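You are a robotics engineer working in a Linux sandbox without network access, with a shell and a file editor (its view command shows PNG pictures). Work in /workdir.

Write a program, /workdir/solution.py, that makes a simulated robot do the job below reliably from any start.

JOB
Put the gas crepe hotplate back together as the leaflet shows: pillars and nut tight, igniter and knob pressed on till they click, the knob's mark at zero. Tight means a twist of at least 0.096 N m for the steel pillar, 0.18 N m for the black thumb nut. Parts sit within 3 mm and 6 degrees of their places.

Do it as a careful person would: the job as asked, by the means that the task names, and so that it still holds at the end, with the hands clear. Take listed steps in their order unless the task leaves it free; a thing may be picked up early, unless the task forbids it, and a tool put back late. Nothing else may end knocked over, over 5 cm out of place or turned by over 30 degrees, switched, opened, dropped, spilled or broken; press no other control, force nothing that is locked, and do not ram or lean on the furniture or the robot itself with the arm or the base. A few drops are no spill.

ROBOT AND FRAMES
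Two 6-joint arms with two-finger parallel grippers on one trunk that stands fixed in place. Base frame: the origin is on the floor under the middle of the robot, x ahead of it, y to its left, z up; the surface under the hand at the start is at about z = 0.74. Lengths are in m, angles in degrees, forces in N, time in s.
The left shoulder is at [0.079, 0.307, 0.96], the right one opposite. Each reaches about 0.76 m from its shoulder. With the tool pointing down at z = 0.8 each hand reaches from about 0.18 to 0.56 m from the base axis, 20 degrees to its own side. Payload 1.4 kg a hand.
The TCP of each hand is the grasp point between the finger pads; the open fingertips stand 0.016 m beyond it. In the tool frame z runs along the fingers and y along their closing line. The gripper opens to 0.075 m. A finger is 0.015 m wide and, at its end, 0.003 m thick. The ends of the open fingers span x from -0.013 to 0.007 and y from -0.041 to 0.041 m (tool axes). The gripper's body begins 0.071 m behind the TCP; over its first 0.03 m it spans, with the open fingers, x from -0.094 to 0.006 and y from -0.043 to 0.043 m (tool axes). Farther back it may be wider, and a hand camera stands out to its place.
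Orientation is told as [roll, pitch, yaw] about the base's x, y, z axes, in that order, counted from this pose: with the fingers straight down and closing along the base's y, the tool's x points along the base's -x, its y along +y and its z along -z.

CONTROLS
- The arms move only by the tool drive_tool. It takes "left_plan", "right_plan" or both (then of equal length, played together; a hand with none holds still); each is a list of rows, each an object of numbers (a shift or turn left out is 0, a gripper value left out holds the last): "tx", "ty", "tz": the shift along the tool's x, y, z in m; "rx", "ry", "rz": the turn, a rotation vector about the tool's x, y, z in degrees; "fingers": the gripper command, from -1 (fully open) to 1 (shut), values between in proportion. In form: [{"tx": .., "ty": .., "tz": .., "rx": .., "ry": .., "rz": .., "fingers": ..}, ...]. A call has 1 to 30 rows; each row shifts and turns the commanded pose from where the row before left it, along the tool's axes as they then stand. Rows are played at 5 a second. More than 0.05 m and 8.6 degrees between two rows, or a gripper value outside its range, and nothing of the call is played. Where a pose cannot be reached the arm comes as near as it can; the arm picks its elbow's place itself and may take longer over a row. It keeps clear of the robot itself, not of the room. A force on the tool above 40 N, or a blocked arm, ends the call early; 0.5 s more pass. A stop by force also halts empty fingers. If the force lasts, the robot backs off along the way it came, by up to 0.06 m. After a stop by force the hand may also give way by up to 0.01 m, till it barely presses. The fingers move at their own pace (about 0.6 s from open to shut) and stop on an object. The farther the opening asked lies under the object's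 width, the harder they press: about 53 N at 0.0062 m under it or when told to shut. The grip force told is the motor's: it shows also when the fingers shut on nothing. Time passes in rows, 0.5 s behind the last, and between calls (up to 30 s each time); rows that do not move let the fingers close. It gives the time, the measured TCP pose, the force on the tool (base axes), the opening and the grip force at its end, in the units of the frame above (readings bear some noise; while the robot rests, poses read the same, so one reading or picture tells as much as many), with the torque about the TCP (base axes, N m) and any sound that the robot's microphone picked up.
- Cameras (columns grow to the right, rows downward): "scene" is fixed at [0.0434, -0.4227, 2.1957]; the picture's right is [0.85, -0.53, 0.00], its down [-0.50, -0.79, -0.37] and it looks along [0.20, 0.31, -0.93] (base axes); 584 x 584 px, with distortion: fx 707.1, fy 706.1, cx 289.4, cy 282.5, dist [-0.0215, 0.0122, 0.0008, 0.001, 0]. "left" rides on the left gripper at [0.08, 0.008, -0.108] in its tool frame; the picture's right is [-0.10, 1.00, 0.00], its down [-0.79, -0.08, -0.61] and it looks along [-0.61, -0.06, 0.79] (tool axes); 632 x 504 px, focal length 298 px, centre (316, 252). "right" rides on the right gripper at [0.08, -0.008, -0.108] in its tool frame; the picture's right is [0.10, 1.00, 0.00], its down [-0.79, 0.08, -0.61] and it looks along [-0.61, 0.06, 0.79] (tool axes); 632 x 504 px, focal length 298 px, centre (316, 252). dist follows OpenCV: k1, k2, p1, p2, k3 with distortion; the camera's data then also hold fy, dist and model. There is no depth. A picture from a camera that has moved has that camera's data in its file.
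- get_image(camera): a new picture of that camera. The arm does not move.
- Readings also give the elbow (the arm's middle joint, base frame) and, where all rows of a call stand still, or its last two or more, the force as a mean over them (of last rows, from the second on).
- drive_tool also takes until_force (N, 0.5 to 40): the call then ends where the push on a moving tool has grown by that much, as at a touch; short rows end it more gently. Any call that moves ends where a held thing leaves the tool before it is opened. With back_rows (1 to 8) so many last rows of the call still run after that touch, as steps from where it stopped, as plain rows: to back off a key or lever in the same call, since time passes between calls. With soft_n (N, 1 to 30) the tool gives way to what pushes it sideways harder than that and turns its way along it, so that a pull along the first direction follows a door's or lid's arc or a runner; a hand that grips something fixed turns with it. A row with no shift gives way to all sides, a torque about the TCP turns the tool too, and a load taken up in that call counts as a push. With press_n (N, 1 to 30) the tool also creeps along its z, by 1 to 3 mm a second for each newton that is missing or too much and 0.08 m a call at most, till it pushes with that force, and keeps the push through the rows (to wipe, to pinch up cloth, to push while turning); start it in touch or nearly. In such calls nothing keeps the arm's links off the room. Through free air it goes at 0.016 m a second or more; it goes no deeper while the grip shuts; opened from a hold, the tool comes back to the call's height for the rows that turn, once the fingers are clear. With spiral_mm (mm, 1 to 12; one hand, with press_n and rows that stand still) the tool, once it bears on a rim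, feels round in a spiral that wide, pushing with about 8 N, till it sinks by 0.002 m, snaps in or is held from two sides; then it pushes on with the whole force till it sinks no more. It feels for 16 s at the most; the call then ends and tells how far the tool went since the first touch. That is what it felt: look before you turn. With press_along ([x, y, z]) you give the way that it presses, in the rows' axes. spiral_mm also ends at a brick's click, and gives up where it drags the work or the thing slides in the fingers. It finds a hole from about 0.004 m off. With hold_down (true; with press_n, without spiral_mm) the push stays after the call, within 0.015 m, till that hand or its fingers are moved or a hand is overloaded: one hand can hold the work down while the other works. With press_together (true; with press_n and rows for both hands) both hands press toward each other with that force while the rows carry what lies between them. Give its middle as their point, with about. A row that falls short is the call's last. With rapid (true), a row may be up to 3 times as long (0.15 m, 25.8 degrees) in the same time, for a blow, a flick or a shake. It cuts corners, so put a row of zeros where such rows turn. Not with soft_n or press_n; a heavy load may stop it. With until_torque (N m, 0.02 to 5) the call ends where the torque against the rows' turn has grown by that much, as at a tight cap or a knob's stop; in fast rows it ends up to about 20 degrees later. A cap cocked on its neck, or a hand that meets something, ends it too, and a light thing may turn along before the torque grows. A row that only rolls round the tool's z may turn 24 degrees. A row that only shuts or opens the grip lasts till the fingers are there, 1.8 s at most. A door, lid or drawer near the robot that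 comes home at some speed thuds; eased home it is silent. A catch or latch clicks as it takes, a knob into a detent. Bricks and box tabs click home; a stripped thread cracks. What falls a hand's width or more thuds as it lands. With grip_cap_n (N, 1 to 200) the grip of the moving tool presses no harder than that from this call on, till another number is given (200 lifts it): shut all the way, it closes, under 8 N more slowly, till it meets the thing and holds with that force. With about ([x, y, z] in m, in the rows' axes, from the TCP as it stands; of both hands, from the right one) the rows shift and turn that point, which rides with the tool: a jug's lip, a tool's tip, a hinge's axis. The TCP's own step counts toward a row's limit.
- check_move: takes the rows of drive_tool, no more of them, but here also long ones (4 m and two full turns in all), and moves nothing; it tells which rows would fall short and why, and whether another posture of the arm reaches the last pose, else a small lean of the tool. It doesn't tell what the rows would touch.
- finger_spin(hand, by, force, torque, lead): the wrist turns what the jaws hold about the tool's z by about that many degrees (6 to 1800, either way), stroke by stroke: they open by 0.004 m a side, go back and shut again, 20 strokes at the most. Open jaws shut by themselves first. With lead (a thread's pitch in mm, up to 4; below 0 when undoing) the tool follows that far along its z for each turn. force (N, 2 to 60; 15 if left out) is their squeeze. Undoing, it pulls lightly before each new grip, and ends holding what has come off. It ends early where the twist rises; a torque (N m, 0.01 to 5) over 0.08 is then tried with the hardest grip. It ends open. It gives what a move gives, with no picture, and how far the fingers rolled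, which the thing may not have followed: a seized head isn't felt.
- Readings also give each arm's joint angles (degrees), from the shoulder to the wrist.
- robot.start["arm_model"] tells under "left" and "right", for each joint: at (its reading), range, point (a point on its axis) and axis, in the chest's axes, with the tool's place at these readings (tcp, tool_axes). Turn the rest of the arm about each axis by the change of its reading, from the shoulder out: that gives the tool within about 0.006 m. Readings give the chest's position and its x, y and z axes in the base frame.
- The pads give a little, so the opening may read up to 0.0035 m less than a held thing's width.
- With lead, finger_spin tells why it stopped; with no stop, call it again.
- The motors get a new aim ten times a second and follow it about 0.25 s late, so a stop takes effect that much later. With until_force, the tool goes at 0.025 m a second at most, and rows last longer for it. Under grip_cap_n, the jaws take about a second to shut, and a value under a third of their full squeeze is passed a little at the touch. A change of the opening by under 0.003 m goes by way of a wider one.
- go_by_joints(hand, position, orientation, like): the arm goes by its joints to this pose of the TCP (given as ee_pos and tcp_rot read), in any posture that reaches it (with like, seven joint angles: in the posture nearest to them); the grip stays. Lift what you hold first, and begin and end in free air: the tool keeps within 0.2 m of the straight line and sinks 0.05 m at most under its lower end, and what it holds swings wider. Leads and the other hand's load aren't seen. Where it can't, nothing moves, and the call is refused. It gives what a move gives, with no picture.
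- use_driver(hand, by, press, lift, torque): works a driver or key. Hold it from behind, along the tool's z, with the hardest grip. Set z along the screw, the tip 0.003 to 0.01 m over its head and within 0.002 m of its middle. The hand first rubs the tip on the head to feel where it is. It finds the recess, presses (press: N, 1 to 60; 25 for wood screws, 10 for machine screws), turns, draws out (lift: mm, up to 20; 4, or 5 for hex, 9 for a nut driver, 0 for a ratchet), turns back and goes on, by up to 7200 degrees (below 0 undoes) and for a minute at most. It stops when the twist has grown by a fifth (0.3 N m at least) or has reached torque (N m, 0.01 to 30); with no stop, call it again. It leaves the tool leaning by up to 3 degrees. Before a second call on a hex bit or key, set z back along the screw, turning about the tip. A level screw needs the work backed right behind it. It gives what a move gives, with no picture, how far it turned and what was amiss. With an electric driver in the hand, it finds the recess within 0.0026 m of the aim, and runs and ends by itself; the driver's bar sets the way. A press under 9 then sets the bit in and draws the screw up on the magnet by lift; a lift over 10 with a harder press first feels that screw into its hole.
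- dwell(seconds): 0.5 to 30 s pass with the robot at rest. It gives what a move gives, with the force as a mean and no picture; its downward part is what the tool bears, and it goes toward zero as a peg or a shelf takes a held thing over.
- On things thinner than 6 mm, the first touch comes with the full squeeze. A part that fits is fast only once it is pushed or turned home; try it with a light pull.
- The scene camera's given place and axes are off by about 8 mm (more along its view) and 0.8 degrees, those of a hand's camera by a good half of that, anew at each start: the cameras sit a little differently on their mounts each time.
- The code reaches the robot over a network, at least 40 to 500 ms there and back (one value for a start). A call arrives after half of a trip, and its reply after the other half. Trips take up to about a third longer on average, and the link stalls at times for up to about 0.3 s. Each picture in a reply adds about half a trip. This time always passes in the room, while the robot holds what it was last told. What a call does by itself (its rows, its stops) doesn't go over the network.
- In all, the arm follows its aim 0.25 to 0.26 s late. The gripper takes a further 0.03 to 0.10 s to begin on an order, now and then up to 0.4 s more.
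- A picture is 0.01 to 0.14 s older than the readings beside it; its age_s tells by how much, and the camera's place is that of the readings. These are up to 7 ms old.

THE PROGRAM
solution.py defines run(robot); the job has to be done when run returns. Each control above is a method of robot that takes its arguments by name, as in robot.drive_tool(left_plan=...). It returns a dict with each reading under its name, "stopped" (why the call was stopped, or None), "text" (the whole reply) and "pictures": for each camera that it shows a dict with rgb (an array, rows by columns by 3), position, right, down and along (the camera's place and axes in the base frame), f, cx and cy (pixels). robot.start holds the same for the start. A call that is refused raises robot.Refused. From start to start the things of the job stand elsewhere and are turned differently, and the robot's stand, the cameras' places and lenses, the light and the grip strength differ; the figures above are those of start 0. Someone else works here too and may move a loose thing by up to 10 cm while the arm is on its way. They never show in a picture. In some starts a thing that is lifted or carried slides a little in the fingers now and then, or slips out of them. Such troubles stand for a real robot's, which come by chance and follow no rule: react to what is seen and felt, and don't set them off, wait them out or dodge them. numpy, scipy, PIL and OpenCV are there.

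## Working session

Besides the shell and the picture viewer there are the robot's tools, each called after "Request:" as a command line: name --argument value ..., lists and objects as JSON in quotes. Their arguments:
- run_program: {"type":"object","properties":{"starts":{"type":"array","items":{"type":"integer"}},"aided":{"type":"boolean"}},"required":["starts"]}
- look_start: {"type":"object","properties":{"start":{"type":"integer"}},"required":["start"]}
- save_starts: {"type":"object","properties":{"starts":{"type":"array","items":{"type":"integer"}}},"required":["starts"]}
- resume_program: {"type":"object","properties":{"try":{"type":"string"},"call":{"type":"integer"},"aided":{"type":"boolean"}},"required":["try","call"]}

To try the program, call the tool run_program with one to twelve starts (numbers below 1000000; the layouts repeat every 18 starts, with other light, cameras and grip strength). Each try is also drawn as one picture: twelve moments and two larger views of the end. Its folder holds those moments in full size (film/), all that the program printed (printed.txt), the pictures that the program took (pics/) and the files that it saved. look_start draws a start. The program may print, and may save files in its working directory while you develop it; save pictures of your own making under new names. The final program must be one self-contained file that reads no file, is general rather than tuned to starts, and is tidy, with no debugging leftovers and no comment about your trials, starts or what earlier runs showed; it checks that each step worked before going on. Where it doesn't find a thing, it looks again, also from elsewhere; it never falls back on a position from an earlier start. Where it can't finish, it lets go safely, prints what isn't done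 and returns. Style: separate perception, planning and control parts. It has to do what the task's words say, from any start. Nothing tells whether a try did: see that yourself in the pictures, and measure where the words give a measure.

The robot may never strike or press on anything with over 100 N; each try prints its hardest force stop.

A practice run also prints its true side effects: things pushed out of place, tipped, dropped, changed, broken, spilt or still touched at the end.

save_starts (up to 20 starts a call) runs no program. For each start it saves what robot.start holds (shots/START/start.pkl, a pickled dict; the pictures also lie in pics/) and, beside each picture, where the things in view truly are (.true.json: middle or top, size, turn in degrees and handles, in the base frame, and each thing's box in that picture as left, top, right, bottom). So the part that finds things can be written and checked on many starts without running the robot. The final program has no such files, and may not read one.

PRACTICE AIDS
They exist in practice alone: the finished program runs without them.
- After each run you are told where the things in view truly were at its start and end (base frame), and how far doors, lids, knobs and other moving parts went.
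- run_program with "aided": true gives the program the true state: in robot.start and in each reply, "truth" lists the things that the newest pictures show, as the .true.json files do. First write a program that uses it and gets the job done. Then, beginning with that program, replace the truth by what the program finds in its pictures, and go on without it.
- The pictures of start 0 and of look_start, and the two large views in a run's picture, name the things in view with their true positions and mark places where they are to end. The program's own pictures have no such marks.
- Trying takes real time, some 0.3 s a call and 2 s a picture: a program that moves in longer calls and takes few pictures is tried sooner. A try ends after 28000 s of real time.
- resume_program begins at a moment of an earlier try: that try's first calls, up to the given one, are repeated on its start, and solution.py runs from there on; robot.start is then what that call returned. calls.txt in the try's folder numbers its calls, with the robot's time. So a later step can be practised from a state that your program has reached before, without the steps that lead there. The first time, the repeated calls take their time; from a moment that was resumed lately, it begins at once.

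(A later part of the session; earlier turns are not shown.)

```bash
cd /workdir; cat src/q_hand.py
```

```text
# ======================================================================================
# Control: picking up, fitting, pressing and tightening
# ======================================================================================

HOVER = 0.05
WEIGHTS = {PLATE: 7.0, BURNER: 4.0}
SLACK = {PLATE: 2.5, BURNER: 1.5, SHIELD: 0.7}

# For each threaded kind: the least turn (degrees) that it needs, and the twist (N m) that it is given.
THREADS = {PILLAR: (1000, 0.108), NUT: (2000, 0.2)}
THREAD_GRIP, TOUCH, DABS = 42, 2.0, 12

# How a part may shift in the fingers: as they close, when it slides, and when it lies still.
CLOSING, SLIDING, RESTING = np.array([(1.0, 0.7, 0.5, 1, 2, 1), (2.5, 0.7, 6, 1.5, 5, 1.5), (0.25, 0.25, 0.3, 0.5, 1.0, 0.5)])
CAMERA_PLAY = (0.55, 0.55, 0.55, 0.16, 0.16, 0.16)


class Astray(Setback):
    """A thing is not where it was thought to be."""

    def __init__(self, thing):
        super().__init__(f"a {thing.kind.name} is not where it was")
        self.thing = thing


class Grasp:
    """A part in a hand."""

    def __init__(self, arm, leg, track):
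        self.arm, self.thing, self.hold, self.yaw, self.track = arm, leg.thing, leg.hold, leg.yaw, track
        seen, meant = arm.pose.inv() @ track.pose, self.hold.at(Pose(), self.yaw)
        self.in_tool = seen.shifted([0.0, -(seen @ meant).p[1], 0.0])
        self.origin, self.sighted = self.thing.pose, False

    @property
    def pose(self):
        return self.arm.pose @ self.in_tool

    @property
    def firm(self):
        return -0.0042 < self.arm.opening - self.hold.width < 0.003

    def tool_for(self, pose):
        return pose @ self.in_tool.inv()

    def height_over(self, goal):
        return self.pose.p[2] - goal.p[2]

    def bear(self, force):
        """From the next move on, the arm carries the part's weight less this force."""
        self.arm.load = (UP * (WEIGHTS.get(self.thing.kind, 0.0) - force), self.in_tool.p)

    def creep(self, goal, heights, **options):
        """Moves the part through these heights over the goal. Returns the height at which it ends."""
        self.arm.creep(*[self.tool_for(goal.raised(height)) for height in heights], **options)
        return self.height_over(goal)

    def press(self, goal, height, force):
        """Bears down on the part where it is. Returns the height at which it ends."""
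        self.bear(force)
        try:
            return self.creep(goal, [height] * 4)
        finally:
            self.bear(0.0)

    def refit(self, view, others, spread=RESTING):
        """Measures how the part lies in the fingers; a spread's axes are across, along the closing line, and up.

        Tells whether the part was well seen."""
        tool, kind = view.camera @ view.mount.inv(), self.thing.kind
        across = unit(np.cross(tool.R[:, 1], UP))
        pivot = Pose(tool.apply([-0.003, 0.0, 0.01]), np.c_[across, tool.R[:, 1], np.cross(across, tool.R[:, 1])])
        before, play = self.track.at(tool @ self.in_tool), [1, 1, 1, 2, 1, 3] if kind in SLACK else 1
        still = before.loosened(spread * play * (2 if kind is SHIELD and spread is CLOSING else 1), pivot).fitted(view, others)
        moved = before.loosened(SLIDING * play, pivot).fitted(view, others, (7, 5, 3, 2), 500) if still.share < 0.7 else still
        slid = moved.share > max(still.share + 0.18, 0.45) and moved.agree > still.agree + 4 and moved.pixels_from(still, view) > 1.5
        after = moved if slid else still
        dbg("in hand", "%.2f|%.2f/%d" % (still.share, moved.share, moved.count), (pivot.inv() @ after.pose).minus(pivot.inv() @ before.pose), "SLID" * int(slid), view=view, things=[after])  #DBG
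        if after.share > 0.35:
            self.track, self.in_tool = after, tool.inv() @ after.pose
        self.thing.pose = tool @ self.in_tool
        return after.share > 0.35


class Hands:
    """The skills by which parts are moved and fastened."""

    def __init__(self, bench):
        self.bench, self.grasp, self.focus = bench, None, None

    def watch(self, arm, thing, track=None):
        """Fits a thing in a new picture, going on from its track unless it has been moved. Returns the new track."""
        bench, view = self.bench, arm.picture()
        if thing.seat is not None and bench.sight(arm, view):
            dbg("sight True", (arm.drift @ thing.pose).minus(thing.pose))  #DBG
            return Track(thing.kind, thing.pose).loosened(CAMERA_PLAY)
        others, sag = bench.surroundings(thing, view), np.interp(reach_to(thing.pose.p), (0.5, 0.7), (1.5, 3.5))
        sway, spin = (1.5, 10) if thing.pose.tilt > 2 else (0.6, 4)
        spread = (6, 6, sag, sway, sway, spin) if thing.seat is None else (2, 2, 1, 0.5, 0.5, 2)
        after = track and track.loosened(CAMERA_PLAY, arm.pose).fitted(view, others)
        if not after or after.share < 0.55:
            anew = Track(thing.kind, thing.pose).loosened(spread).fitted(view, others, (9, 5, 3, 2), 500)
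            after = anew if not after or (anew.share > after.share + 0.2 and anew.agree > after.agree + 4) else after
        dbg("watch", "%.2f/%d" % (after.share, after.count), after.pose.minus(thing.pose), tru(self.bench, after), view=view, things=[after])  #DBG
        if after.share < 0.33:
            raise Astray(thing)
        thing.pose = levelled(after.pose)
        return after.at(thing.pose)

    def reach_round(self, hand, thing, hold, yaw):
        """Brings the open fingers round a thing, once two pictures agree on where it is. Returns the arm and the thing's track."""
        bench, arm, way = self.bench, self.bench.take_arm(hand), hold.way_out(thing.pose, yaw)
        self.focus, planned = (hand, hold.at(thing.pose, yaw)), thing.middle

        def above(height):
            tool = hold.at(thing.pose, yaw)
            return within_reach(arm.linkage, tool.shifted(way * height), tool if height < 0.035 else None)

        opening = max(hold.opening, 0.03 * hold.drags)
        arm.settle(*bench.path(arm, above(HOVER + 0.025), opening), opening=opening, tries=1)
        track = self.watch(arm, thing)
        for _ in range(3):
            if length((thing.middle - planned)[:2]) > 0.012:
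                raise Setback(f"a {thing.kind.name} has been moved")
            before = thing.middle
            arm.settle(above(HOVER - 0.01), tries=2, within=2.0)
            track = self.watch(arm, thing, track)
            if length(thing.middle - before) < 0.004:
                break
        else:
            raise Astray(thing)
        if hold.drags:
            arm.grip(10)
        arm.settle(*[above(height) for height in np.linspace(HOVER - 0.018, 0.0, 5)], tries=3, shake=0.8, within=1.2)
        dbg("down", arm.pose.minus(above(0.0)), "q", arm.q)  #DBG
        if length(arm.pose.p - above(0.0).p) > 0.005:
            raise Setback(f"the fingers do not get round a {thing.kind.name}")
        return arm, track

    def centre(self, arm, leg, track):
        """A last look from between the open fingers, and a last small move if it calls for one."""
        thing, view = leg.thing, arm.picture()
        after = track.loosened(CAMERA_PLAY, arm.pose).fitted(view, self.bench.surroundings(thing, view))
        dbg("centre", "%.2f/%d" % (after.share, after.count), after.pose.minus(thing.pose), view=view, things=[after])  #DBG
        if after.share < 0.45:
            return track
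        thing.pose = levelled(after.pose)
        if length(after.middle - track.middle) > 0.002:
            arm.settle(leg.hold.at(thing.pose, leg.yaw), tries=1, shake=0.6)
        return after.at(thing.pose)

    def take_hold(self, leg):
        arm, track = self.reach_round(leg.hand, leg.thing, leg.hold, leg.yaw)
        grasp = self.grasp = Grasp(arm, leg, self.centre(arm, leg, track) if leg.thing.seat is None else track)
        arm.grip(leg.hold.force)
        dbg("grip", "%.1f" % (arm.opening * 1000), arm.reply[arm.hand + "_gripper_force"])  #DBG
        if not grasp.firm:
            raise Astray(leg.thing)
        return grasp, arm

    def pick(self, leg):
        thing, (grasp, arm) = leg.thing, self.take_hold(leg)
        view = arm.picture()
        grasp.refit(view, self.bench.surroundings(thing, view), CLOSING)
        thing.seat, start = None, arm.pose
        if thing.kind in WEIGHTS:
            for share in (0.5, 1.0):
                grasp.bear(WEIGHTS[thing.kind] * (1 - share))
                arm.move(*[start.raised(0.007 * share)] * 2, shift=0.003, turn=0.7)
        arm.move(*column(arm.linkage, start, start.p[2] + 0.03, 0.008), shift=0.01)
        dbg("lifted", arm.pose.minus(start.raised(0.03)), arm.reply[arm.hand + "_wrist_force"])  #DBG

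    def let_go(self, arm, opening, way=UP):
        """Opens the fingers and draws them off the part."""
        arm.relax()
        arm.open(opening)
        self.grasp, start = None, arm.pose
        arm.creep(*[within_reach(arm.linkage, start.shifted(way * height), start if height < 0.04 else None)
                    for height in np.linspace(0.006, HOVER + 0.005, 9)], rest=1)

    def release(self):
        grasp = self.grasp
        grasp.thing.pose = grasp.pose
        self.let_go(grasp.arm, grasp.hold.opening, grasp.hold.way_out(grasp.pose, grasp.yaw))

    def drag(self, leg):
        """Draws a far part nearer under the flat of the fingers."""
        thing, shift = leg.thing, leg.goal.p - leg.thing.pose.p
        arm, _ = self.reach_round(leg.hand, thing, leg.hold, leg.yaw)
        start = leg.hold.at(thing.pose, leg.yaw).raised(-0.002)
        arm.load = (-UP * (3.0 + 1.5 * WEIGHTS.get(thing.kind, 0.0)), [-0.003, 0.0, 0.016])
        arm.creep(*[start] * 4)
        dbg("drag from", arm.pose.minus(start), arm.reply[arm.hand + "_wrist_force"])  #DBG
        dbg("pic", view=arm.picture(), things=[thing])  #DBG
        arm.creep(*[start.shifted(shift * share) for share in np.linspace(0, 1, 24)], shake=0.4)
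        dbg("drag to", arm.pose.minus(start), shift * 1000, arm.reply[arm.hand + "_wrist_force"])  #DBG
        thing.pose = thing.pose.shifted((arm.pose.p - start.p) * [1, 1, 0])
        dbg("pic", view=arm.picture(), things=[thing])  #DBG
        arm.load, end = None, start.shifted(shift)
        arm.creep(*[end.raised(height) for height in np.linspace(0.0, HOVER, 9)])

    def slide_body(self, leg):
        """Pulls the body by its post, ever harder, till it has come the way."""
        shift = leg.goal.p - leg.thing.pose.p
        grasp, arm = self.take_hold(leg)
        start, come = arm.pose, 0.0
        for force in np.arange(3.0, 24.0, 1.5):
            arm.load = (unit(shift) * force, [-0.003, 0.0, 0.008])
            arm.creep(*[start.shifted(shift * share) for share in np.linspace(come, min(come + 0.4, 1.0), 6)], shake=0.4)
            come = (arm.pose.p - start.p) @ shift / (shift @ shift)
            dbg("slide", force, "%.2f" % come, arm.pose.minus(start), arm.reply[arm.hand + "_wrist_force"])  #DBG
            if come > 0.93:
                break
        arm.relax()
        shift = (arm.pose.p - start.p) * [1, 1, 0]
        self.bench.calibration.put_body(self.bench.calibration.body.shifted(shift), 3, 3)
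        self.let_go(arm, leg.hold.opening + 0.01)

    def turn_burner(self, leg):
        """Turns the burner on its post by one of its nozzles."""
        grasp, arm = self.take_hold(leg)
        start, end = arm.pose, leg.goal @ leg.thing.pose.inv() @ arm.pose
        arm.settle(*[start.blend(end, share) for share in np.linspace(0.2, 1, 5)], shake=0.6, within=1.5)
        dbg("turned burner", arm.pose.minus(end), end.minus(start))  #DBG
        self.let_go(arm, leg.hold.opening)

    def aim_at(self, goal, seated):
        """Looks where the seat truly is and how the part lies in the fingers. Returns the goal, and whether the part was well seen."""
        grasp, bench = self.grasp, self.bench
        if not grasp.firm:
            raise Astray(grasp.thing)
        view, grasp.thing.pose = grasp.arm.picture(), grasp.pose
        matched = seated and bench.sight(grasp.arm, view, grasp.thing, SLACK.get(grasp.thing.kind, 0.0))
        grasp.sighted, grasp.thing.pose = grasp.sighted or matched, grasp.pose
        seen = grasp.refit(view, bench.surroundings(grasp.thing, view))
        if seated: dbg("sight", matched, "drift", (grasp.arm.drift @ goal).minus(goal), "part", grasp.pose.minus(goal), tru(bench, Thing(grasp.thing.kind, grasp.pose)))  #DBG
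        if seated and grasp.thing.kind is CAP:
            if not bench.seated(BURNER): return goal, seen  #DBG
            grasp.thing.blot_out(view)
            nozzle = min(self.see_burner(view, 2.0).apply(NOZZLES), key=lambda point: length(point - goal.p))
            goal = Pose([*nozzle[:2], goal.p[2]], goal.R)
        return goal, seen

    def see_burner(self, view, turn):
        """The seated burner's pose in a view; it may have turned by about so many degrees."""
        burner = self.bench.seated(BURNER)
        seen = Track(BURNER, burner.pose).loosened((0.8, 0.8, 0.4, 0.3, 0.3, turn)).fitted(
            view, self.bench.neighbours(burner), (5, 3, 2), 200 * (turn > 2))
        dbg("burner", "%.2f/%d" % (seen.share, seen.count), seen.pose.minus(burner.pose), "yaw %.1f" % wrap(seen.pose.yaw - self.bench.calibration.body.yaw), tru(self.bench, seen), view=view, things=[seen])  #DBG
        if seen.share < 0.3:
            return burner.pose
        burner.pose = Pose(burner.pose.p, rot_z(seen.pose.yaw))
        return seen.pose

    def lower(self, goal):
        """Lowers the part in stages over the goal, as far as it follows. Returns its height over the goal."""
        grasp, level = self.grasp, self.grasp.height_over(goal)
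        while level > -0.004:
            aimed = level - 0.009
            level = grasp.creep(goal, np.linspace(level, aimed, 6)[1:])
            dbg("lower %.1f" % (aimed * 1000), grasp.pose.minus(goal), grasp.arm.sounds)  #DBG
            if level > aimed + 0.004:
                halted, level = level, grasp.press(goal, level, TOUCH)
                dbg("bear", grasp.pose.minus(goal), grasp.arm.sounds)  #DBG
                if level > halted - 0.0015:
                    break
        return level

    def feel_on(self, goal):
        """Lowers the part onto its peg; where it lands on top, it is dabbed about till it sinks. Tells whether it did."""
        grasp, (peg, enough) = self.grasp, FITS[self.grasp.thing.kind]
        hunt = Hunt(grasp.track.at(grasp.pose).foot_covariance + np.eye(2) * (1.0 if grasp.sighted else 2.0) ** 2)
        level, aim, lag = self.lower(goal), np.zeros(3), np.zeros(3)
        for _ in range(DABS):
            landed = (grasp.pose.p - goal.p) * [1, 1, 0]
            if not enough <= level < peg + 0.007 or length(landed - aim) > 0.009:
                break
            lag += 0.5 * (landed - aim - lag)
            aim = hunt.next_after(landed) - lag
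            trial = goal.shifted(aim)
            grasp.creep(trial, level + np.array([4, 6, 5, 5, 4, 3, 2, 1, 0, -1]) / 1000, shake=0.7)
            dbg("dab", aim[:2] * 1000, (aim + lag)[:2] * 1000, grasp.pose.minus(goal)[:3])  #DBG
            if grasp.press(trial, level, TOUCH) < level - 0.0015:
                level = self.lower(trial)
            dbg("  pressed", grasp.pose.minus(goal), grasp.arm.sounds)  #DBG
        return level < enough

    def lift_off(self, goal, height):
        """Raises the part from where it rests to this height over the goal; one that is stuck fast is let go."""
        grasp = self.grasp
        for pull in (0.0, 2.0, 5.0):
            grasp.bear(-pull)
            level = grasp.height_over(goal)
            level = grasp.creep(goal, [*np.arange(level, height, 0.004), max(level, height)], rest=1)
            grasp.bear(0.0)
            if level > height - 0.006:
                return
        self.release()
        raise Setback(f"a {grasp.thing.kind.name} is stuck")

    def see_from(self, lookout, spread):
        """Measures the held part against the body in a picture from the other hand. Tells whether both were well seen."""
        grasp, view = self.grasp, lookout.picture()
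        if not grasp.firm:
            raise Astray(grasp.thing)
        grasp.thing.pose = grasp.pose
        matched = self.bench.sight(lookout, view, grasp.thing)
        seen = grasp.track.at(grasp.pose).loosened(spread).fitted(view, self.bench.guards, (7, 5, 3, 2), 400)
        dbg("lookout", matched, "%.2f/%d" % (seen.share, seen.count), seen.pose.minus(grasp.pose), "off", seen.pose.minus(self.bench.calibration.body @ SEATS[PLATE][0])[:5], tru(self.bench, seen), view=view, things=[seen])  #DBG
        if not matched or seen.share < 0.42 or seen.agree < 25:
            return False
        grasp.track, grasp.in_tool = seen, grasp.arm.pose.inv() @ seen.pose
        return True

    def guide_down(self, goal):
        """The plate hides the body from the hand that holds it, so the other hand watches it go down. Tells whether that could be done."""
        grasp, arm = self.grasp, self.grasp.arm
        with self.bench.lookout() as lookout:
            if not lookout or not self.see_from(lookout, (5, 5, 4, 1.2, 1.2, 2)):
                return False
            aim = goal
            for attempt in range(4):
                grasp.bear(0.0)
                for height, tries in ((0.014, 2), (0.007, 2), (0.003, 1)):
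                    arm.settle(grasp.tool_for(aim.raised(height)), within=0.8, shake=0.8, tries=tries, shift=0.004)
                    self.see_from(lookout, (1.2, 1.2, 1.2, 0.6, 0.6, 0.7))
                grasp.creep(aim, [0.003, 0.002, 0.001, 0.0, 0.0])
                arm.relax()
                self.see_from(lookout, (1.5, 1.5, 3.0, 1.0, 1.0, 0.7))
                off = grasp.pose.minus(goal)
                dbg("laid", off)  #DBG
                if length(off[:2]) < 1.5 + 0.2 * attempt and off[2] < 3 and abs(off[5]) < 3:
                    break
                aim = aim.shifted(np.clip(off[:3], -2, 2) * [-0.0006, -0.0006, 0.0])
        return True

    def place(self, goal, seated):
        """Carries the held part over its goal and lowers it till it sits. Returns where the goal proved to be."""
        grasp, kind = self.grasp, self.grasp.thing.kind
        arm, peg = grasp.arm, FITS[kind][0] if seated else 0.0
        self.focus = arm.hand, grasp.tool_for(goal)
        arm.settle(*self.bench.path(arm, grasp.tool_for(goal.raised(peg + 0.026)), grasp=grasp), tries=1, shift=0.03)
        (goal, seen_high), arm.sounds = self.aim_at(goal, seated), ""
        if seated and kind is PLATE and self.guide_down(goal):
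            return goal
        for _ in range(2):
            arm.settle(within_reach(arm.linkage, grasp.tool_for(goal.raised(peg + 0.008))), tries=2, within=1.5)
            goal, seen_low = self.aim_at(goal, seated)
            if seated and not (seen_high or seen_low):
                raise Setback(f"a {kind.name} is not seen in the fingers")
            if seated and not grasp.sighted and not self.bench.body_checked and kind not in (PLATE, KNOB):
                raise Setback("the hotplate's body is not seen where it was")
            arm.settle(grasp.tool_for(goal.raised(peg + 0.004)), within=0.9, shake=0.9)
            dbg("over", grasp.pose.minus(goal), "q", arm.q)  #DBG
            if not seated:
                self.lower(goal)
            elif length((grasp.pose.p - goal.p)[:2]) > 0.006:
                break
            if not seated or self.feel_on(goal):
                return goal
            self.lift_off(goal, peg + 0.01)
        raise Setback(f"a {kind.name} does not go on")

    def click(self, goal):
        """Presses the held part home, ever harder, till it is heard to click."""
        grasp, arm = self.grasp, self.grasp.arm

        def clicked():
            return "snap" in arm.sounds or "click" in arm.sounds

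        for force in (4, 6, 9, 12, 15, 19):
            if not clicked():
                grasp.press(goal, -0.002, force)
                dbg("press", force, grasp.pose.minus(goal), arm.sounds)  #DBG
        if not clicked():
            self.lift_off(goal, FITS[grasp.thing.kind][0] + 0.01)
            raise Setback(f"a {grasp.thing.kind.name} does not click home")

    def screw(self, thing, pause=math.inf):
        """Screws a part down stroke by stroke, till it resists the full twist at once or has made the turn at which to pause.

        Stops that come too early are the joints' own friction; then it takes more twist to stop a stroke."""
        space, (needed, twist) = self.bench.space.without(thing), THREADS[thing.kind]
        thing.pose = self.bench.calibration.body @ thing.seat.raised(0.0012)
        plans = {hand: plan_stroke(linkage, thing.kind, thing.pose, space) for hand, linkage in self.bench.linkages.items()}
        hand = max(HANDS, key=lambda hand: plans[hand][0] if plans[hand] else -math.inf)
        if not plans[hand]:
            raise Setback(f"a {thing.kind.name} cannot be turned")
        _, hold, first, last = plans[hand]
        dbg("strokes", hand, first, last, angle_between(hold.tool.R[:, 2], -UP))  #DBG
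        arm, _ = self.reach_round(hand, thing, hold, first)
        stroke = [hold.at(thing.pose, yaw) for yaw in np.linspace(first, last, 2 + int((first - last) / 8.2))]
        arm.grip(THREAD_GRIP)
        resisted, doubts, limit = 0, 0, thing.screwed + 1.6 * needed
        while thing.screwed < limit and resisted < 8:
            if abs(arm.opening - hold.width) > 0.004:
                raise Astray(thing)
            stopped = arm.turn(*stroke[1:], torque=twist * 2 ** min(doubts // 2, 3))
            reached = int(np.argmin([length(vec_of(pose.R.T @ arm.pose.R)) for pose in stroke]))
            turned = reached * (first - last) / (len(stroke) - 1)
            thing.screwed += turned
            doubts += stopped and thing.screwed < needed
            resisted = resisted * (turned < 20) + 1 if stopped else 0
            dbg("stroke", "%.0f" % thing.screwed, stopped, doubts, "%.2f" % arm.twist(thing.pose.p), arm.pose.minus(stroke[reached]), "%.1f" % (arm.opening * 1000), arm.reply[hand + "_gripper_force"], arm.sounds, tru(self.bench, thing)[-4:])  #DBG
            tight = thing.screwed > needed and resisted >= (4 if doubts > 1 else 2)
            if tight or thing.screwed > min(pause, 1.3 * needed if doubts > 1 else math.inf):
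                break
            firmer = 6 * max(0.0, 1 + (thing.screwed - needed) / 200)
            arm.regrip(*stroke[reached::-1], opening=hold.opening, force=THREAD_GRIP + firmer)
        self.let_go(arm, hold.opening)
        if thing.screwed >= limit:
            raise Setback(f"a {thing.kind.name} does not get tight")

    def check(self, thing):
        """Where a part that was put on its seat is, seen from the hand that left it or else from elsewhere."""
        bench, arm, poses, best = self.bench, self.bench.arm, [], (thing, 0.0)
        spread = (2, 2, 2, 1.5, 1.5, 4) if thing.kind is PLATE else (0.7, 0.7, 2.0, 0.5, 0.5, 8)
        for attempt in range(3):
            if attempt or thing.kind is PLATE:
                target = bench.calibration.body.apply([-0.09, 0.0, 0.07]) if thing.kind is PLATE else thing.middle
                view = bench.look_at(arm.hand, target, 0.22, poses, floor=0.15)
            else:
                view = arm.picture()
            if view:
                matched = bench.sight(arm, view)
                seen = Track(thing.kind, thing.pose).loosened(spread).fitted(view, bench.surroundings(thing, view), (7, 5, 3, 2), 400)
                dbg("check", matched, "%.2f/%d" % (seen.share, seen.count), seen.pose.minus(thing.pose), tru(bench, seen), view=view, things=[seen])  #DBG
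                best = max(best, (seen, seen.share * (1.0 if matched else 0.7)), key=lambda fit: fit[1])
            if best[1] > 0.45:
                break
        if best[1] < 0.3:
            dbg("!! not seen")  #DBG
            thing.seat, thing.fast, thing.screwed = None, False, 0.0
            raise Astray(thing)
        return best[0].pose
```

```bash
cd /workdir; cat src/l_plan.py
```

```text
# ======================================================================================
# Planning: holds, and the legs by which a part gets to its seat
# ======================================================================================

YAWS = np.arange(0, 360, 10)
STAGING_COST, DRAG_COST, TROUBLE_COST = 2.5, 10.0, 3.0
STROKE_REACH, BODY_SHIFT = 0.705, 0.041
SHIELD_FLARE, LYING_ROOM = 8.0, 0.033

# For each kind: the width between the pads, the height of the fingertips over its foot, and the grip force.
GRIPS = {PILLAR: (0.018, 0.040, 42), IGNITER: (0.016, 0.031, 30), SLEEVE: (0.025, 0.005, 35), NUT: (0.027, 0.0065, 40),
         CAP: (0.0255, 0.004, 35), KNOB: (0.035, 0.006, 35), BURNER: (0.0355, 0.0118, 200), SHIELD: (0.005, 0.006, 200),
         PLATE: (0.005, None, 200), POST: (0.012, 0.022, 200), NOZZLE: (0.024, 0.004, 15)}

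# For each kind, over its seat: the top of its peg, and a height that it gets under only by going on.
FITS = {PILLAR: (0.010, 0.0065), IGNITER: (0.012, 0.006), SHIELD: (0.054, 0.009), SLEEVE: (0.0505, 0.004), BURNER: (0.0305, 0.004),
        NUT: (0.012, 0.008), CAP: (0.009, 0.004), PLATE: (0.007, 0.007), KNOB: (0.012, 0.006)}


class Hold:
    """A way to hold a part: the tool's pose in the part's frame, before a turn about the part's axis.

    A hold that drags has the shut fingers lying on the part's top."""

    def __init__(self, kind, tool, cost=0.0, drags=False):
        self.kind, self.tool, self.cost, self.drags = kind, tool, cost, drags
        self.width, _, self.force = GRIPS[kind]
        self.opening = 0.0 if drags else self.width + (0.014 if kind in (SHIELD, PLATE) else 0.012)

    def at(self, pose, yaw):
        return pose @ Pose(R=rot_z(yaw)) @ self.tool

    @property
    def blindness(self):
        """The cost of seeing a small part from the side, where its distance is hard to tell."""
        slant = angle_between(self.tool.R @ -MOUNT["left"].p, -UP)
        return (max(slant - 64, 0) / 7.5) ** 2 if isinstance(self.kind, Turned) else 0.0

    def way_out(self, pose, yaw):
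        """The direction in which the open fingers come off the part."""
        return pose.R @ rot_z(yaw) @ HANDLES[0].R[:, 2] if self.kind is PLATE else UP


def pinch(point, lean, pad):
    """The leaning tool that has a point (x, z) of its pads at this point."""
    R = tool_axes(0, lean)
    return Pose(point - R @ [pad[0], 0.0, pad[1]], R)


def holds_of(kind):
    height = GRIPS[kind][1]
    if kind in (PILLAR, IGNITER):
        leans = (-120, -110, -100, -90, -55, -50, -45, -40, -20, -10, 0, 10, 20, 30, 37, 44, 50, 55, 60, 65, 70, 90, 100, 110, 120)
        tips = np.interp(np.abs(leans), (70, 90, 100, 120), (0.016, 0.012, 0.012, 0.015))
        return [Hold(kind, pinch(UP * (height + 0.012 * (60 < lean < 80)), lean, (-0.003, tip))) for lean, tip in zip(leans, tips)]
    if kind is POST:
        return [Hold(kind, pinch(UP * height, lean, (-0.003, 0.008))) for lean in (30, 37, 44, 50, 55)]
    if kind is PLATE:
        return [Hold(kind, HANDLES[0] @ Pose(R=rot_z(turn)) @ pinch(np.array([HANDLE_LEG, 0, -0.031]), lean, (-0.002, 0.0165)),
                     abs(lean - 20) / 30) for turn in (0, 180) for lean in (5, 15, 25, 35, 45)]
    corners = [(lean, (-0.003 + 0.007 * np.clip(lean / 30, -1, 1), 0.017)) for lean in (-38, -30, -20, -10, 0, 10, 20, 30, 37, 44, 50, 54)]
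    if kind is SHIELD:
        walls = [Pose([0.0, side * 0.077, height], rot_x(-side * SHIELD_FLARE)) for side in (-1, 1)]
        return [Hold(kind, wall @ pinch(np.zeros(3), lean, pad)) for lean, pad in corners for wall in walls]
    across = [pinch(UP * kind.height / 2, lean, (-0.003, 0.012)) for lean in (-105, -90, 90, 105) if kind in (SLEEVE, NUT, CAP, KNOB)]
    return [Hold(kind, tool) for tool in [pinch(UP * height, lean, pad) for lean, pad in corners] + across]


def drags_of(kind):
    """The flat of the fingers on the far half of a part's top: this reaches farther than any pinch."""
    top = np.array([0.006, 0.0, HUB_TOP if kind is BURNER else kind.height])
    axes = [tool_axes(0, lean) @ rot_z(roll) for lean in (42, 48, 53, 57, 60, 63, 65) for roll in (-90, 90)]
    return [Hold(kind, Pose(top - R @ [-0.003, 0.0, 0.016] + UP * 0.0035, R), drags=True) for R in axes]


HOLDS = {kind: holds_of(kind) for kind in GRIPS}
DRAGS = {kind: drags_of(kind) for kind in (SLEEVE, BURNER, NUT, CAP, KNOB)}


def tool_costs(linkage, tools, balls, space, rises=(0.0, 0.02, 0.045), lift=0.015):
    """How awkward it is to bring the tool down to each pose, the last lift of the way straight; infinite where it cannot be done.

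    An elbow that is nearly straight is dear, because the motors then sense forces that are not there."""
    leans = np.array([angle_between(tool.R[:, 2], -UP) for tool in tools])
    margins = np.array([joint_margin(linkage.joints(tool)) if lean < 72 else 0 for tool, lean in zip(tools, leans)])
    costs, good = np.full(len(tools), math.inf), np.nonzero(margins > 1.5)[0]
    if len(good):
        tools = [tools[k] for k in good]
        lifted = np.array([linkage.joints(tool.raised(lift)) for tool in tools])
        margins = np.minimum(margins[good], [joint_margin(q) for q in lifted])
        bends = np.minimum(lifted[:, 2], [linkage.joints(tool)[2] for tool in tools])
        gap, floor = (np.reshape(gaps, (len(good), -1)).min(1) for gaps in space.gaps(balls, [t.raised(z) for t in tools for z in rises]))
        low = np.array([space.table + 0.008 - (tool.apply(HAND_BALLS[:, :3])[:, 2] - HAND_BALLS[:, 3]).min() for tool in tools])
        own = own_gaps(linkage.hand, balls, tools)
        terms = [leans[good] / 35, (14 - margins) / 9, (LEAST_BEND + 3 - bends) / 3, (0.008 - gap) / 0.004, low / 0.004, (0.012 - own) / 0.008]
        total = np.sum(np.maximum(terms, 0) ** 2, 0) + [TROUBLE_COST * space.troubles(linkage.hand, tool) for tool in tools]
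        costs[good] = np.where((gap > 0.001) & (floor > 0.0012) & (margins > 0.8) & (own > -0.004), total, math.inf)
    return costs


def levelled(pose):
    """The pose of a lying round part, rolled so that its y axis is level."""
    y = unit(np.cross(UP, pose.R[:, 2]))
    return Pose(pose.p, np.c_[np.cross(y, pose.R[:, 2]), y, pose.R[:, 2]]) if pose.tilt > 45 else pose


def hold_costs(linkage, holds, pose, space, lift=0.015):
    """The cost of each hold, at each yaw, on a part with this pose."""
    kind, costs = holds[0].kind, np.full((len(holds), len(YAWS)), math.inf)
    step = 180 if pose.tilt > 45 or kind in (PLATE, NOZZLE) else 60 if kind is BURNER and not holds[0].drags else 10
    if length((pose.p - arm_base(linkage.hand))[:2]) < 0.77 + kind.radius:
        for row, hold in enumerate(holds):
            tools = [hold.at(pose, yaw) for yaw in YAWS[::step // 10]]
            costs[row, ::step // 10] = hold.cost + tool_costs(linkage, tools, gripper_balls(hold.opening), space, lift=lift)
    return costs


class Leg:
    """One carry of a part by one hand, to its seat or to a stop on the table."""

    def __init__(self, hand, thing, hold, yaw, goal, cost):
        self.hand, self.thing, self.hold, self.yaw, self.goal, self.cost, self.final = hand, thing, hold, yaw, goal, cost, False


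def best_leg(hand, thing, goal, first, second):
    """The leg by the cheapest hold that suits the tables of costs at both of its ends."""
    period = thing.kind.repeat // 10 or 1
    first, second = (costs.reshape(len(costs), -1, period) for costs in (first, second))
    total = first.min(1) + second.min(1)
    row, offset = np.unravel_index(np.argmin(total), total.shape)
    pick, place = (YAWS[np.argmin(costs[row, :, offset]) * period + offset] for costs in (first, second))
    return Leg(hand, thing, HOLDS[thing.kind][row], pick, goal @ Pose(R=rot_z(place - pick)), total[row, offset])


def free_spots(radius, space, border, hands, count):
    """Places on the table, well apart, where a part can be left between two legs."""
    points = np.array([(x, y, space.table) for x in np.arange(0.26, 0.72, 0.02) for y in np.arange(-0.7, 0.7, 0.02)])
    room = np.min([thing.distance(points + UP * 0.004) for thing in space.things], 0) - radius
    room = np.minimum(room, [depth_within(border, point) - radius for point in points])
    reach = np.max([np.linalg.norm((points - arm_base(hand))[:, :2], axis=1) for hand in hands], 0)
    worth = np.where((room > 0.012) & (reach < 0.68), np.minimum(room, 0.06) - 0.25 * np.abs(reach - 0.45), -math.inf)
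    spots = []
    while len(spots) < count and np.isfinite(worth.max()):
        spots.append(points[np.argmax(worth)])
        worth[np.linalg.norm(points - spots[-1], axis=1) < 0.05] = -math.inf
    return spots


def plan_put_down(linkage, kind, in_tool, opening, space, border):
    """A free place on the table for a held part, standing if that can be done; None if there is none."""
    standing = [Pose(spot, rot_z(yaw)) for spot in free_spots(kind.radius, space, border, [linkage.hand], 24) for yaw in YAWS]
    lying = [laid(kind, spot, yaw) @ Pose(R=rot_z(roll)) for spot in free_spots(LYING_ROOM, space, border, [linkage.hand], 4)
             for yaw in YAWS[::3] for roll in YAWS if isinstance(kind, Turned)]
    for poses in filter(None, (standing, lying)):
        costs = tool_costs(linkage, [pose @ in_tool.inv() for pose in poses], gripper_balls(opening), space)
        if np.isfinite(costs.min()):
            return poses[int(np.argmin(costs))]
    return None


class Route:
    """The ways in which one part can get from where it is to a seat."""

    def __init__(self, linkages, thing, seat, space, border):
        thing.pose = levelled(thing.pose)
        self.linkages, self.thing, self.seat, self.space, self.border = linkages, thing, seat, space.without(thing), border
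        self.picks = {hand: self.costs(hand, thing.pose) for hand in HANDS}
        self.places = {hand: self.costs(hand, seat, FITS[thing.kind][0] + 0.005) + self.sight_costs(hand) for hand in HANDS}

    def sight_costs(self, hand):
        """What each hold costs in sight at the seat. The plate is watched by the other hand, so its handle on that side is dearer."""
        if self.thing.kind is not PLATE:
            return np.array([[hold.blindness] for hold in HOLDS[self.thing.kind]])
        return 6.0 * np.array([[SIDE[hand] * (hold.at(self.seat, yaw).p - self.seat.p)[1] < 0 for yaw in YAWS] for hold in HOLDS[PLATE]])

    def costs(self, hand, pose, lift=0.015):
        return hold_costs(self.linkages[hand], HOLDS[self.thing.kind], pose, self.space, lift)

    def direct(self):
        for hand in HANDS:
            leg = best_leg(hand, self.thing, self.seat, self.picks[hand], self.places[hand])
            leg.final = True
            yield leg

    def staged(self, first, second):
        """Legs that stand the part on the table, from where the second hand takes it on."""
        thing = self.thing
        for spot in free_spots(thing.kind.radius, self.space, self.border, (first, second), 8):
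            stops = {hand: self.costs(hand, Pose(spot)) for hand in {first, second}}
            for steps in range(thing.kind.repeat // 10 or 1):
                there, onward = (np.roll(stops[hand], -steps, 1) for hand in (first, second))
                leg = best_leg(first, thing, Pose(spot, rot_z(10 * steps)), self.picks[first], there)
                leg.cost += STAGING_COST + best_leg(second, thing, self.seat, onward, self.places[second]).cost
                yield leg

    def relaid(self, hand):
        """Legs that lay a lying part down elsewhere, from where it can be stood up."""
        thing, kind = self.thing, self.thing.kind
        spots = free_spots(LYING_ROOM, self.space, self.border, [hand], 8)
        standing = np.min([self.costs(hand, Pose(spot)) for spot in spots] or [self.places[hand]], 0)
        for spot, turn in itertools.product(spots, range(0, 360, 30)):
            pose = laid(kind, spot, turn)
            there = self.costs(hand, pose)
            leg = best_leg(hand, thing, pose, self.picks[hand], there)
            leg.cost += 2 * STAGING_COST + best_leg(hand, thing, pose, there, standing).cost
            yield leg

    def dragged(self, hand):
        """Legs that draw a far part nearer."""
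        thing, linkage, holds = self.thing, self.linkages[hand], DRAGS[self.thing.kind]
        inward = (arm_base(hand) - thing.pose.p)[:2]
        first = hold_costs(linkage, holds, thing.pose, self.space) if length(inward) > 0.68 else np.full(1, math.inf)
        for turn, way in itertools.product((0, -25, 25), (0.055, 0.03)) if np.isfinite(first.min()) else ():
            goal = thing.pose.shifted(bearing(heading(inward) + turn) * way)
            lane = np.linspace(thing.pose.p, goal.p, 6)[1:] + UP * 0.005
            if all(other.distance(lane).min() > thing.kind.radius + 0.004 for other in self.space.things):
                total = np.maximum(first, hold_costs(linkage, holds, goal, self.space))
                row, column = np.unravel_index(np.argmin(total), total.shape)
                yield Leg(hand, thing, holds[row], YAWS[column], goal, DRAG_COST + total[row, column] / 4 + abs(turn) / 20 - 20 * way)

    def first_leg(self):
        """The first leg of the cheapest way, or None."""
        thing, legs = self.thing, list(self.direct())

        def dearer_than(cost):
            return min(leg.cost for leg in legs) > cost

        for first, second in itertools.product(HANDS, HANDS):
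            if dearer_than(self.picks[first].min() + self.places[second].min() + STAGING_COST + 1):
                legs += self.staged(first, second)
        if np.isfinite(min(costs.min() for costs in self.places.values())):
            for hand in HANDS:
                if thing.pose.tilt > 45 and dearer_than(self.picks[hand].min() + 2 * STAGING_COST + 6):
                    legs += self.relaid(hand)
            if thing.pose.tilt < 45 and thing.kind in DRAGS and min(costs.min() for costs in self.picks.values()) > 6:
                legs += self.dragged(nearest_hand(thing.pose.p))
        best = min(legs, key=lambda leg: leg.cost)
        return best if np.isfinite(best.cost) else None


def plan_stroke(linkage, kind, pose, space):
    """The hold with the widest free swing about a part's axis: its worth, itself, and the yaws at which its strokes begin and end."""
    options = []
    for hold in HOLDS[kind]:
        balls = gripper_balls(hold.opening)
        costs = tool_costs(linkage, [hold.at(pose, yaw) for yaw in range(0, 360, 5)], balls, space, (0.0,), 0.005)
        free = costs < min(costs.min() + 1.6, 1e9)
        for start in np.nonzero(free & ~np.roll(free, 1))[0]:
            run = int(np.argmin(np.roll(free, -start))) - 1
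            middle, half = 5 * start + 2.5 * run, min(2.5 * run, 100)
            if run > 2:
                options.append((math.log(half) - 0.25 * costs.min() - 0.06 * hold.blindness, hold, middle + half, middle - half))
    return max(options, key=lambda option: option[0], default=None)


def reach_to(point):
    return min(length((point - arm_base(hand))[:2]) for hand in HANDS)


def plan_body_shift(linkages, body, space):
    """The leg that slides the body, by its post, so that its farthest stud can be worked on; None if there is no need or way."""
    stud = max(((body @ seat).p for seat in SEATS[PILLAR]), key=reach_to)
    if reach_to(stud) < STROKE_REACH:
        return None
    rim = body.apply(np.concatenate([solid.corners for solid in BODY.solids[1:5]]) * [1, 1, 0] + UP * 0.01)
    others = [thing for thing in space.things if thing.kind is not BODY]
    shifts = [bearing(a) * BODY_SHIFT * share for a in range(130, 231, 5) for share in (1.0, 0.85, 0.7)]
    post = Thing(POST, body.raised(PAN_FLOOR))
    post.seat = Pose(UP * PAN_FLOOR)
    for shift in sorted(shifts, key=lambda shift: reach_to(stud + shift)):
        if all(other.distance(rim + shift * share).min() > 0.005 for other in others for share in (0.5, 0.75, 1.0)):
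            hand = nearest_hand(stud + shift)
            costs = hold_costs(linkages[hand], HOLDS[POST], post.pose, space) + np.abs(wrap(YAWS + body.yaw - heading(-shift))) / 20
            row, column = np.unravel_index(np.argmin(costs), costs.shape)
            if np.isfinite(costs[row, column]):
                return Leg(hand, post, HOLDS[POST][row], YAWS[column], post.pose.shifted(shift), costs[row, column])
    return None


def plan_burner_turn(linkages, burner, turn, space):
    """The leg that turns the seated burner by so many degrees, held across one of its nozzles; None if there is no way."""
    legs = []
    for hand, point in itertools.product(HANDS, NOZZLES):
        spoke = Pose(point, rot_z(heading(point)))
        nozzle, goal = Thing(NOZZLE, burner.pose @ spoke), burner.pose @ Pose(R=rot_z(turn)) @ spoke
        nozzle.seat = burner.seat @ spoke
        costs = sum(hold_costs(linkages[hand], HOLDS[NOZZLE], pose, space.without(burner)) for pose in (nozzle.pose, goal))
        row, column = np.unravel_index(np.argmin(costs), costs.shape)
        legs.append(Leg(hand, nozzle, HOLDS[NOZZLE][row], YAWS[column], goal, costs[row, column]))
    return min((leg for leg in legs if np.isfinite(leg.cost)), key=lambda leg: leg.cost, default=None)


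class Hunt:
    """Where a hidden peg may be, given the covariance (square mm) of the aim and the places at which a part did not go on."""

    OFFSETS = np.array([(x, y, 0.0) for x in np.arange(-7, 7.1, 0.4) for y in np.arange(-7, 7.1, 0.4)]) / 1000

    def __init__(self, covariance):
        offsets = self.OFFSETS[:, :2] * 1000
        self.belief = (1 + (offsets @ np.linalg.inv(covariance) * offsets).sum(1) / 3) ** -2.5

    def nearness(self, offset):
        return np.exp(-(np.linalg.norm(self.OFFSETS - offset, axis=1) / 0.0011) ** 3)

    def next_after(self, miss):
        self.belief *= 1 - 0.85 * self.nearness(miss)
        return max(self.OFFSETS, key=lambda offset: self.belief @ self.nearness(offset))
```

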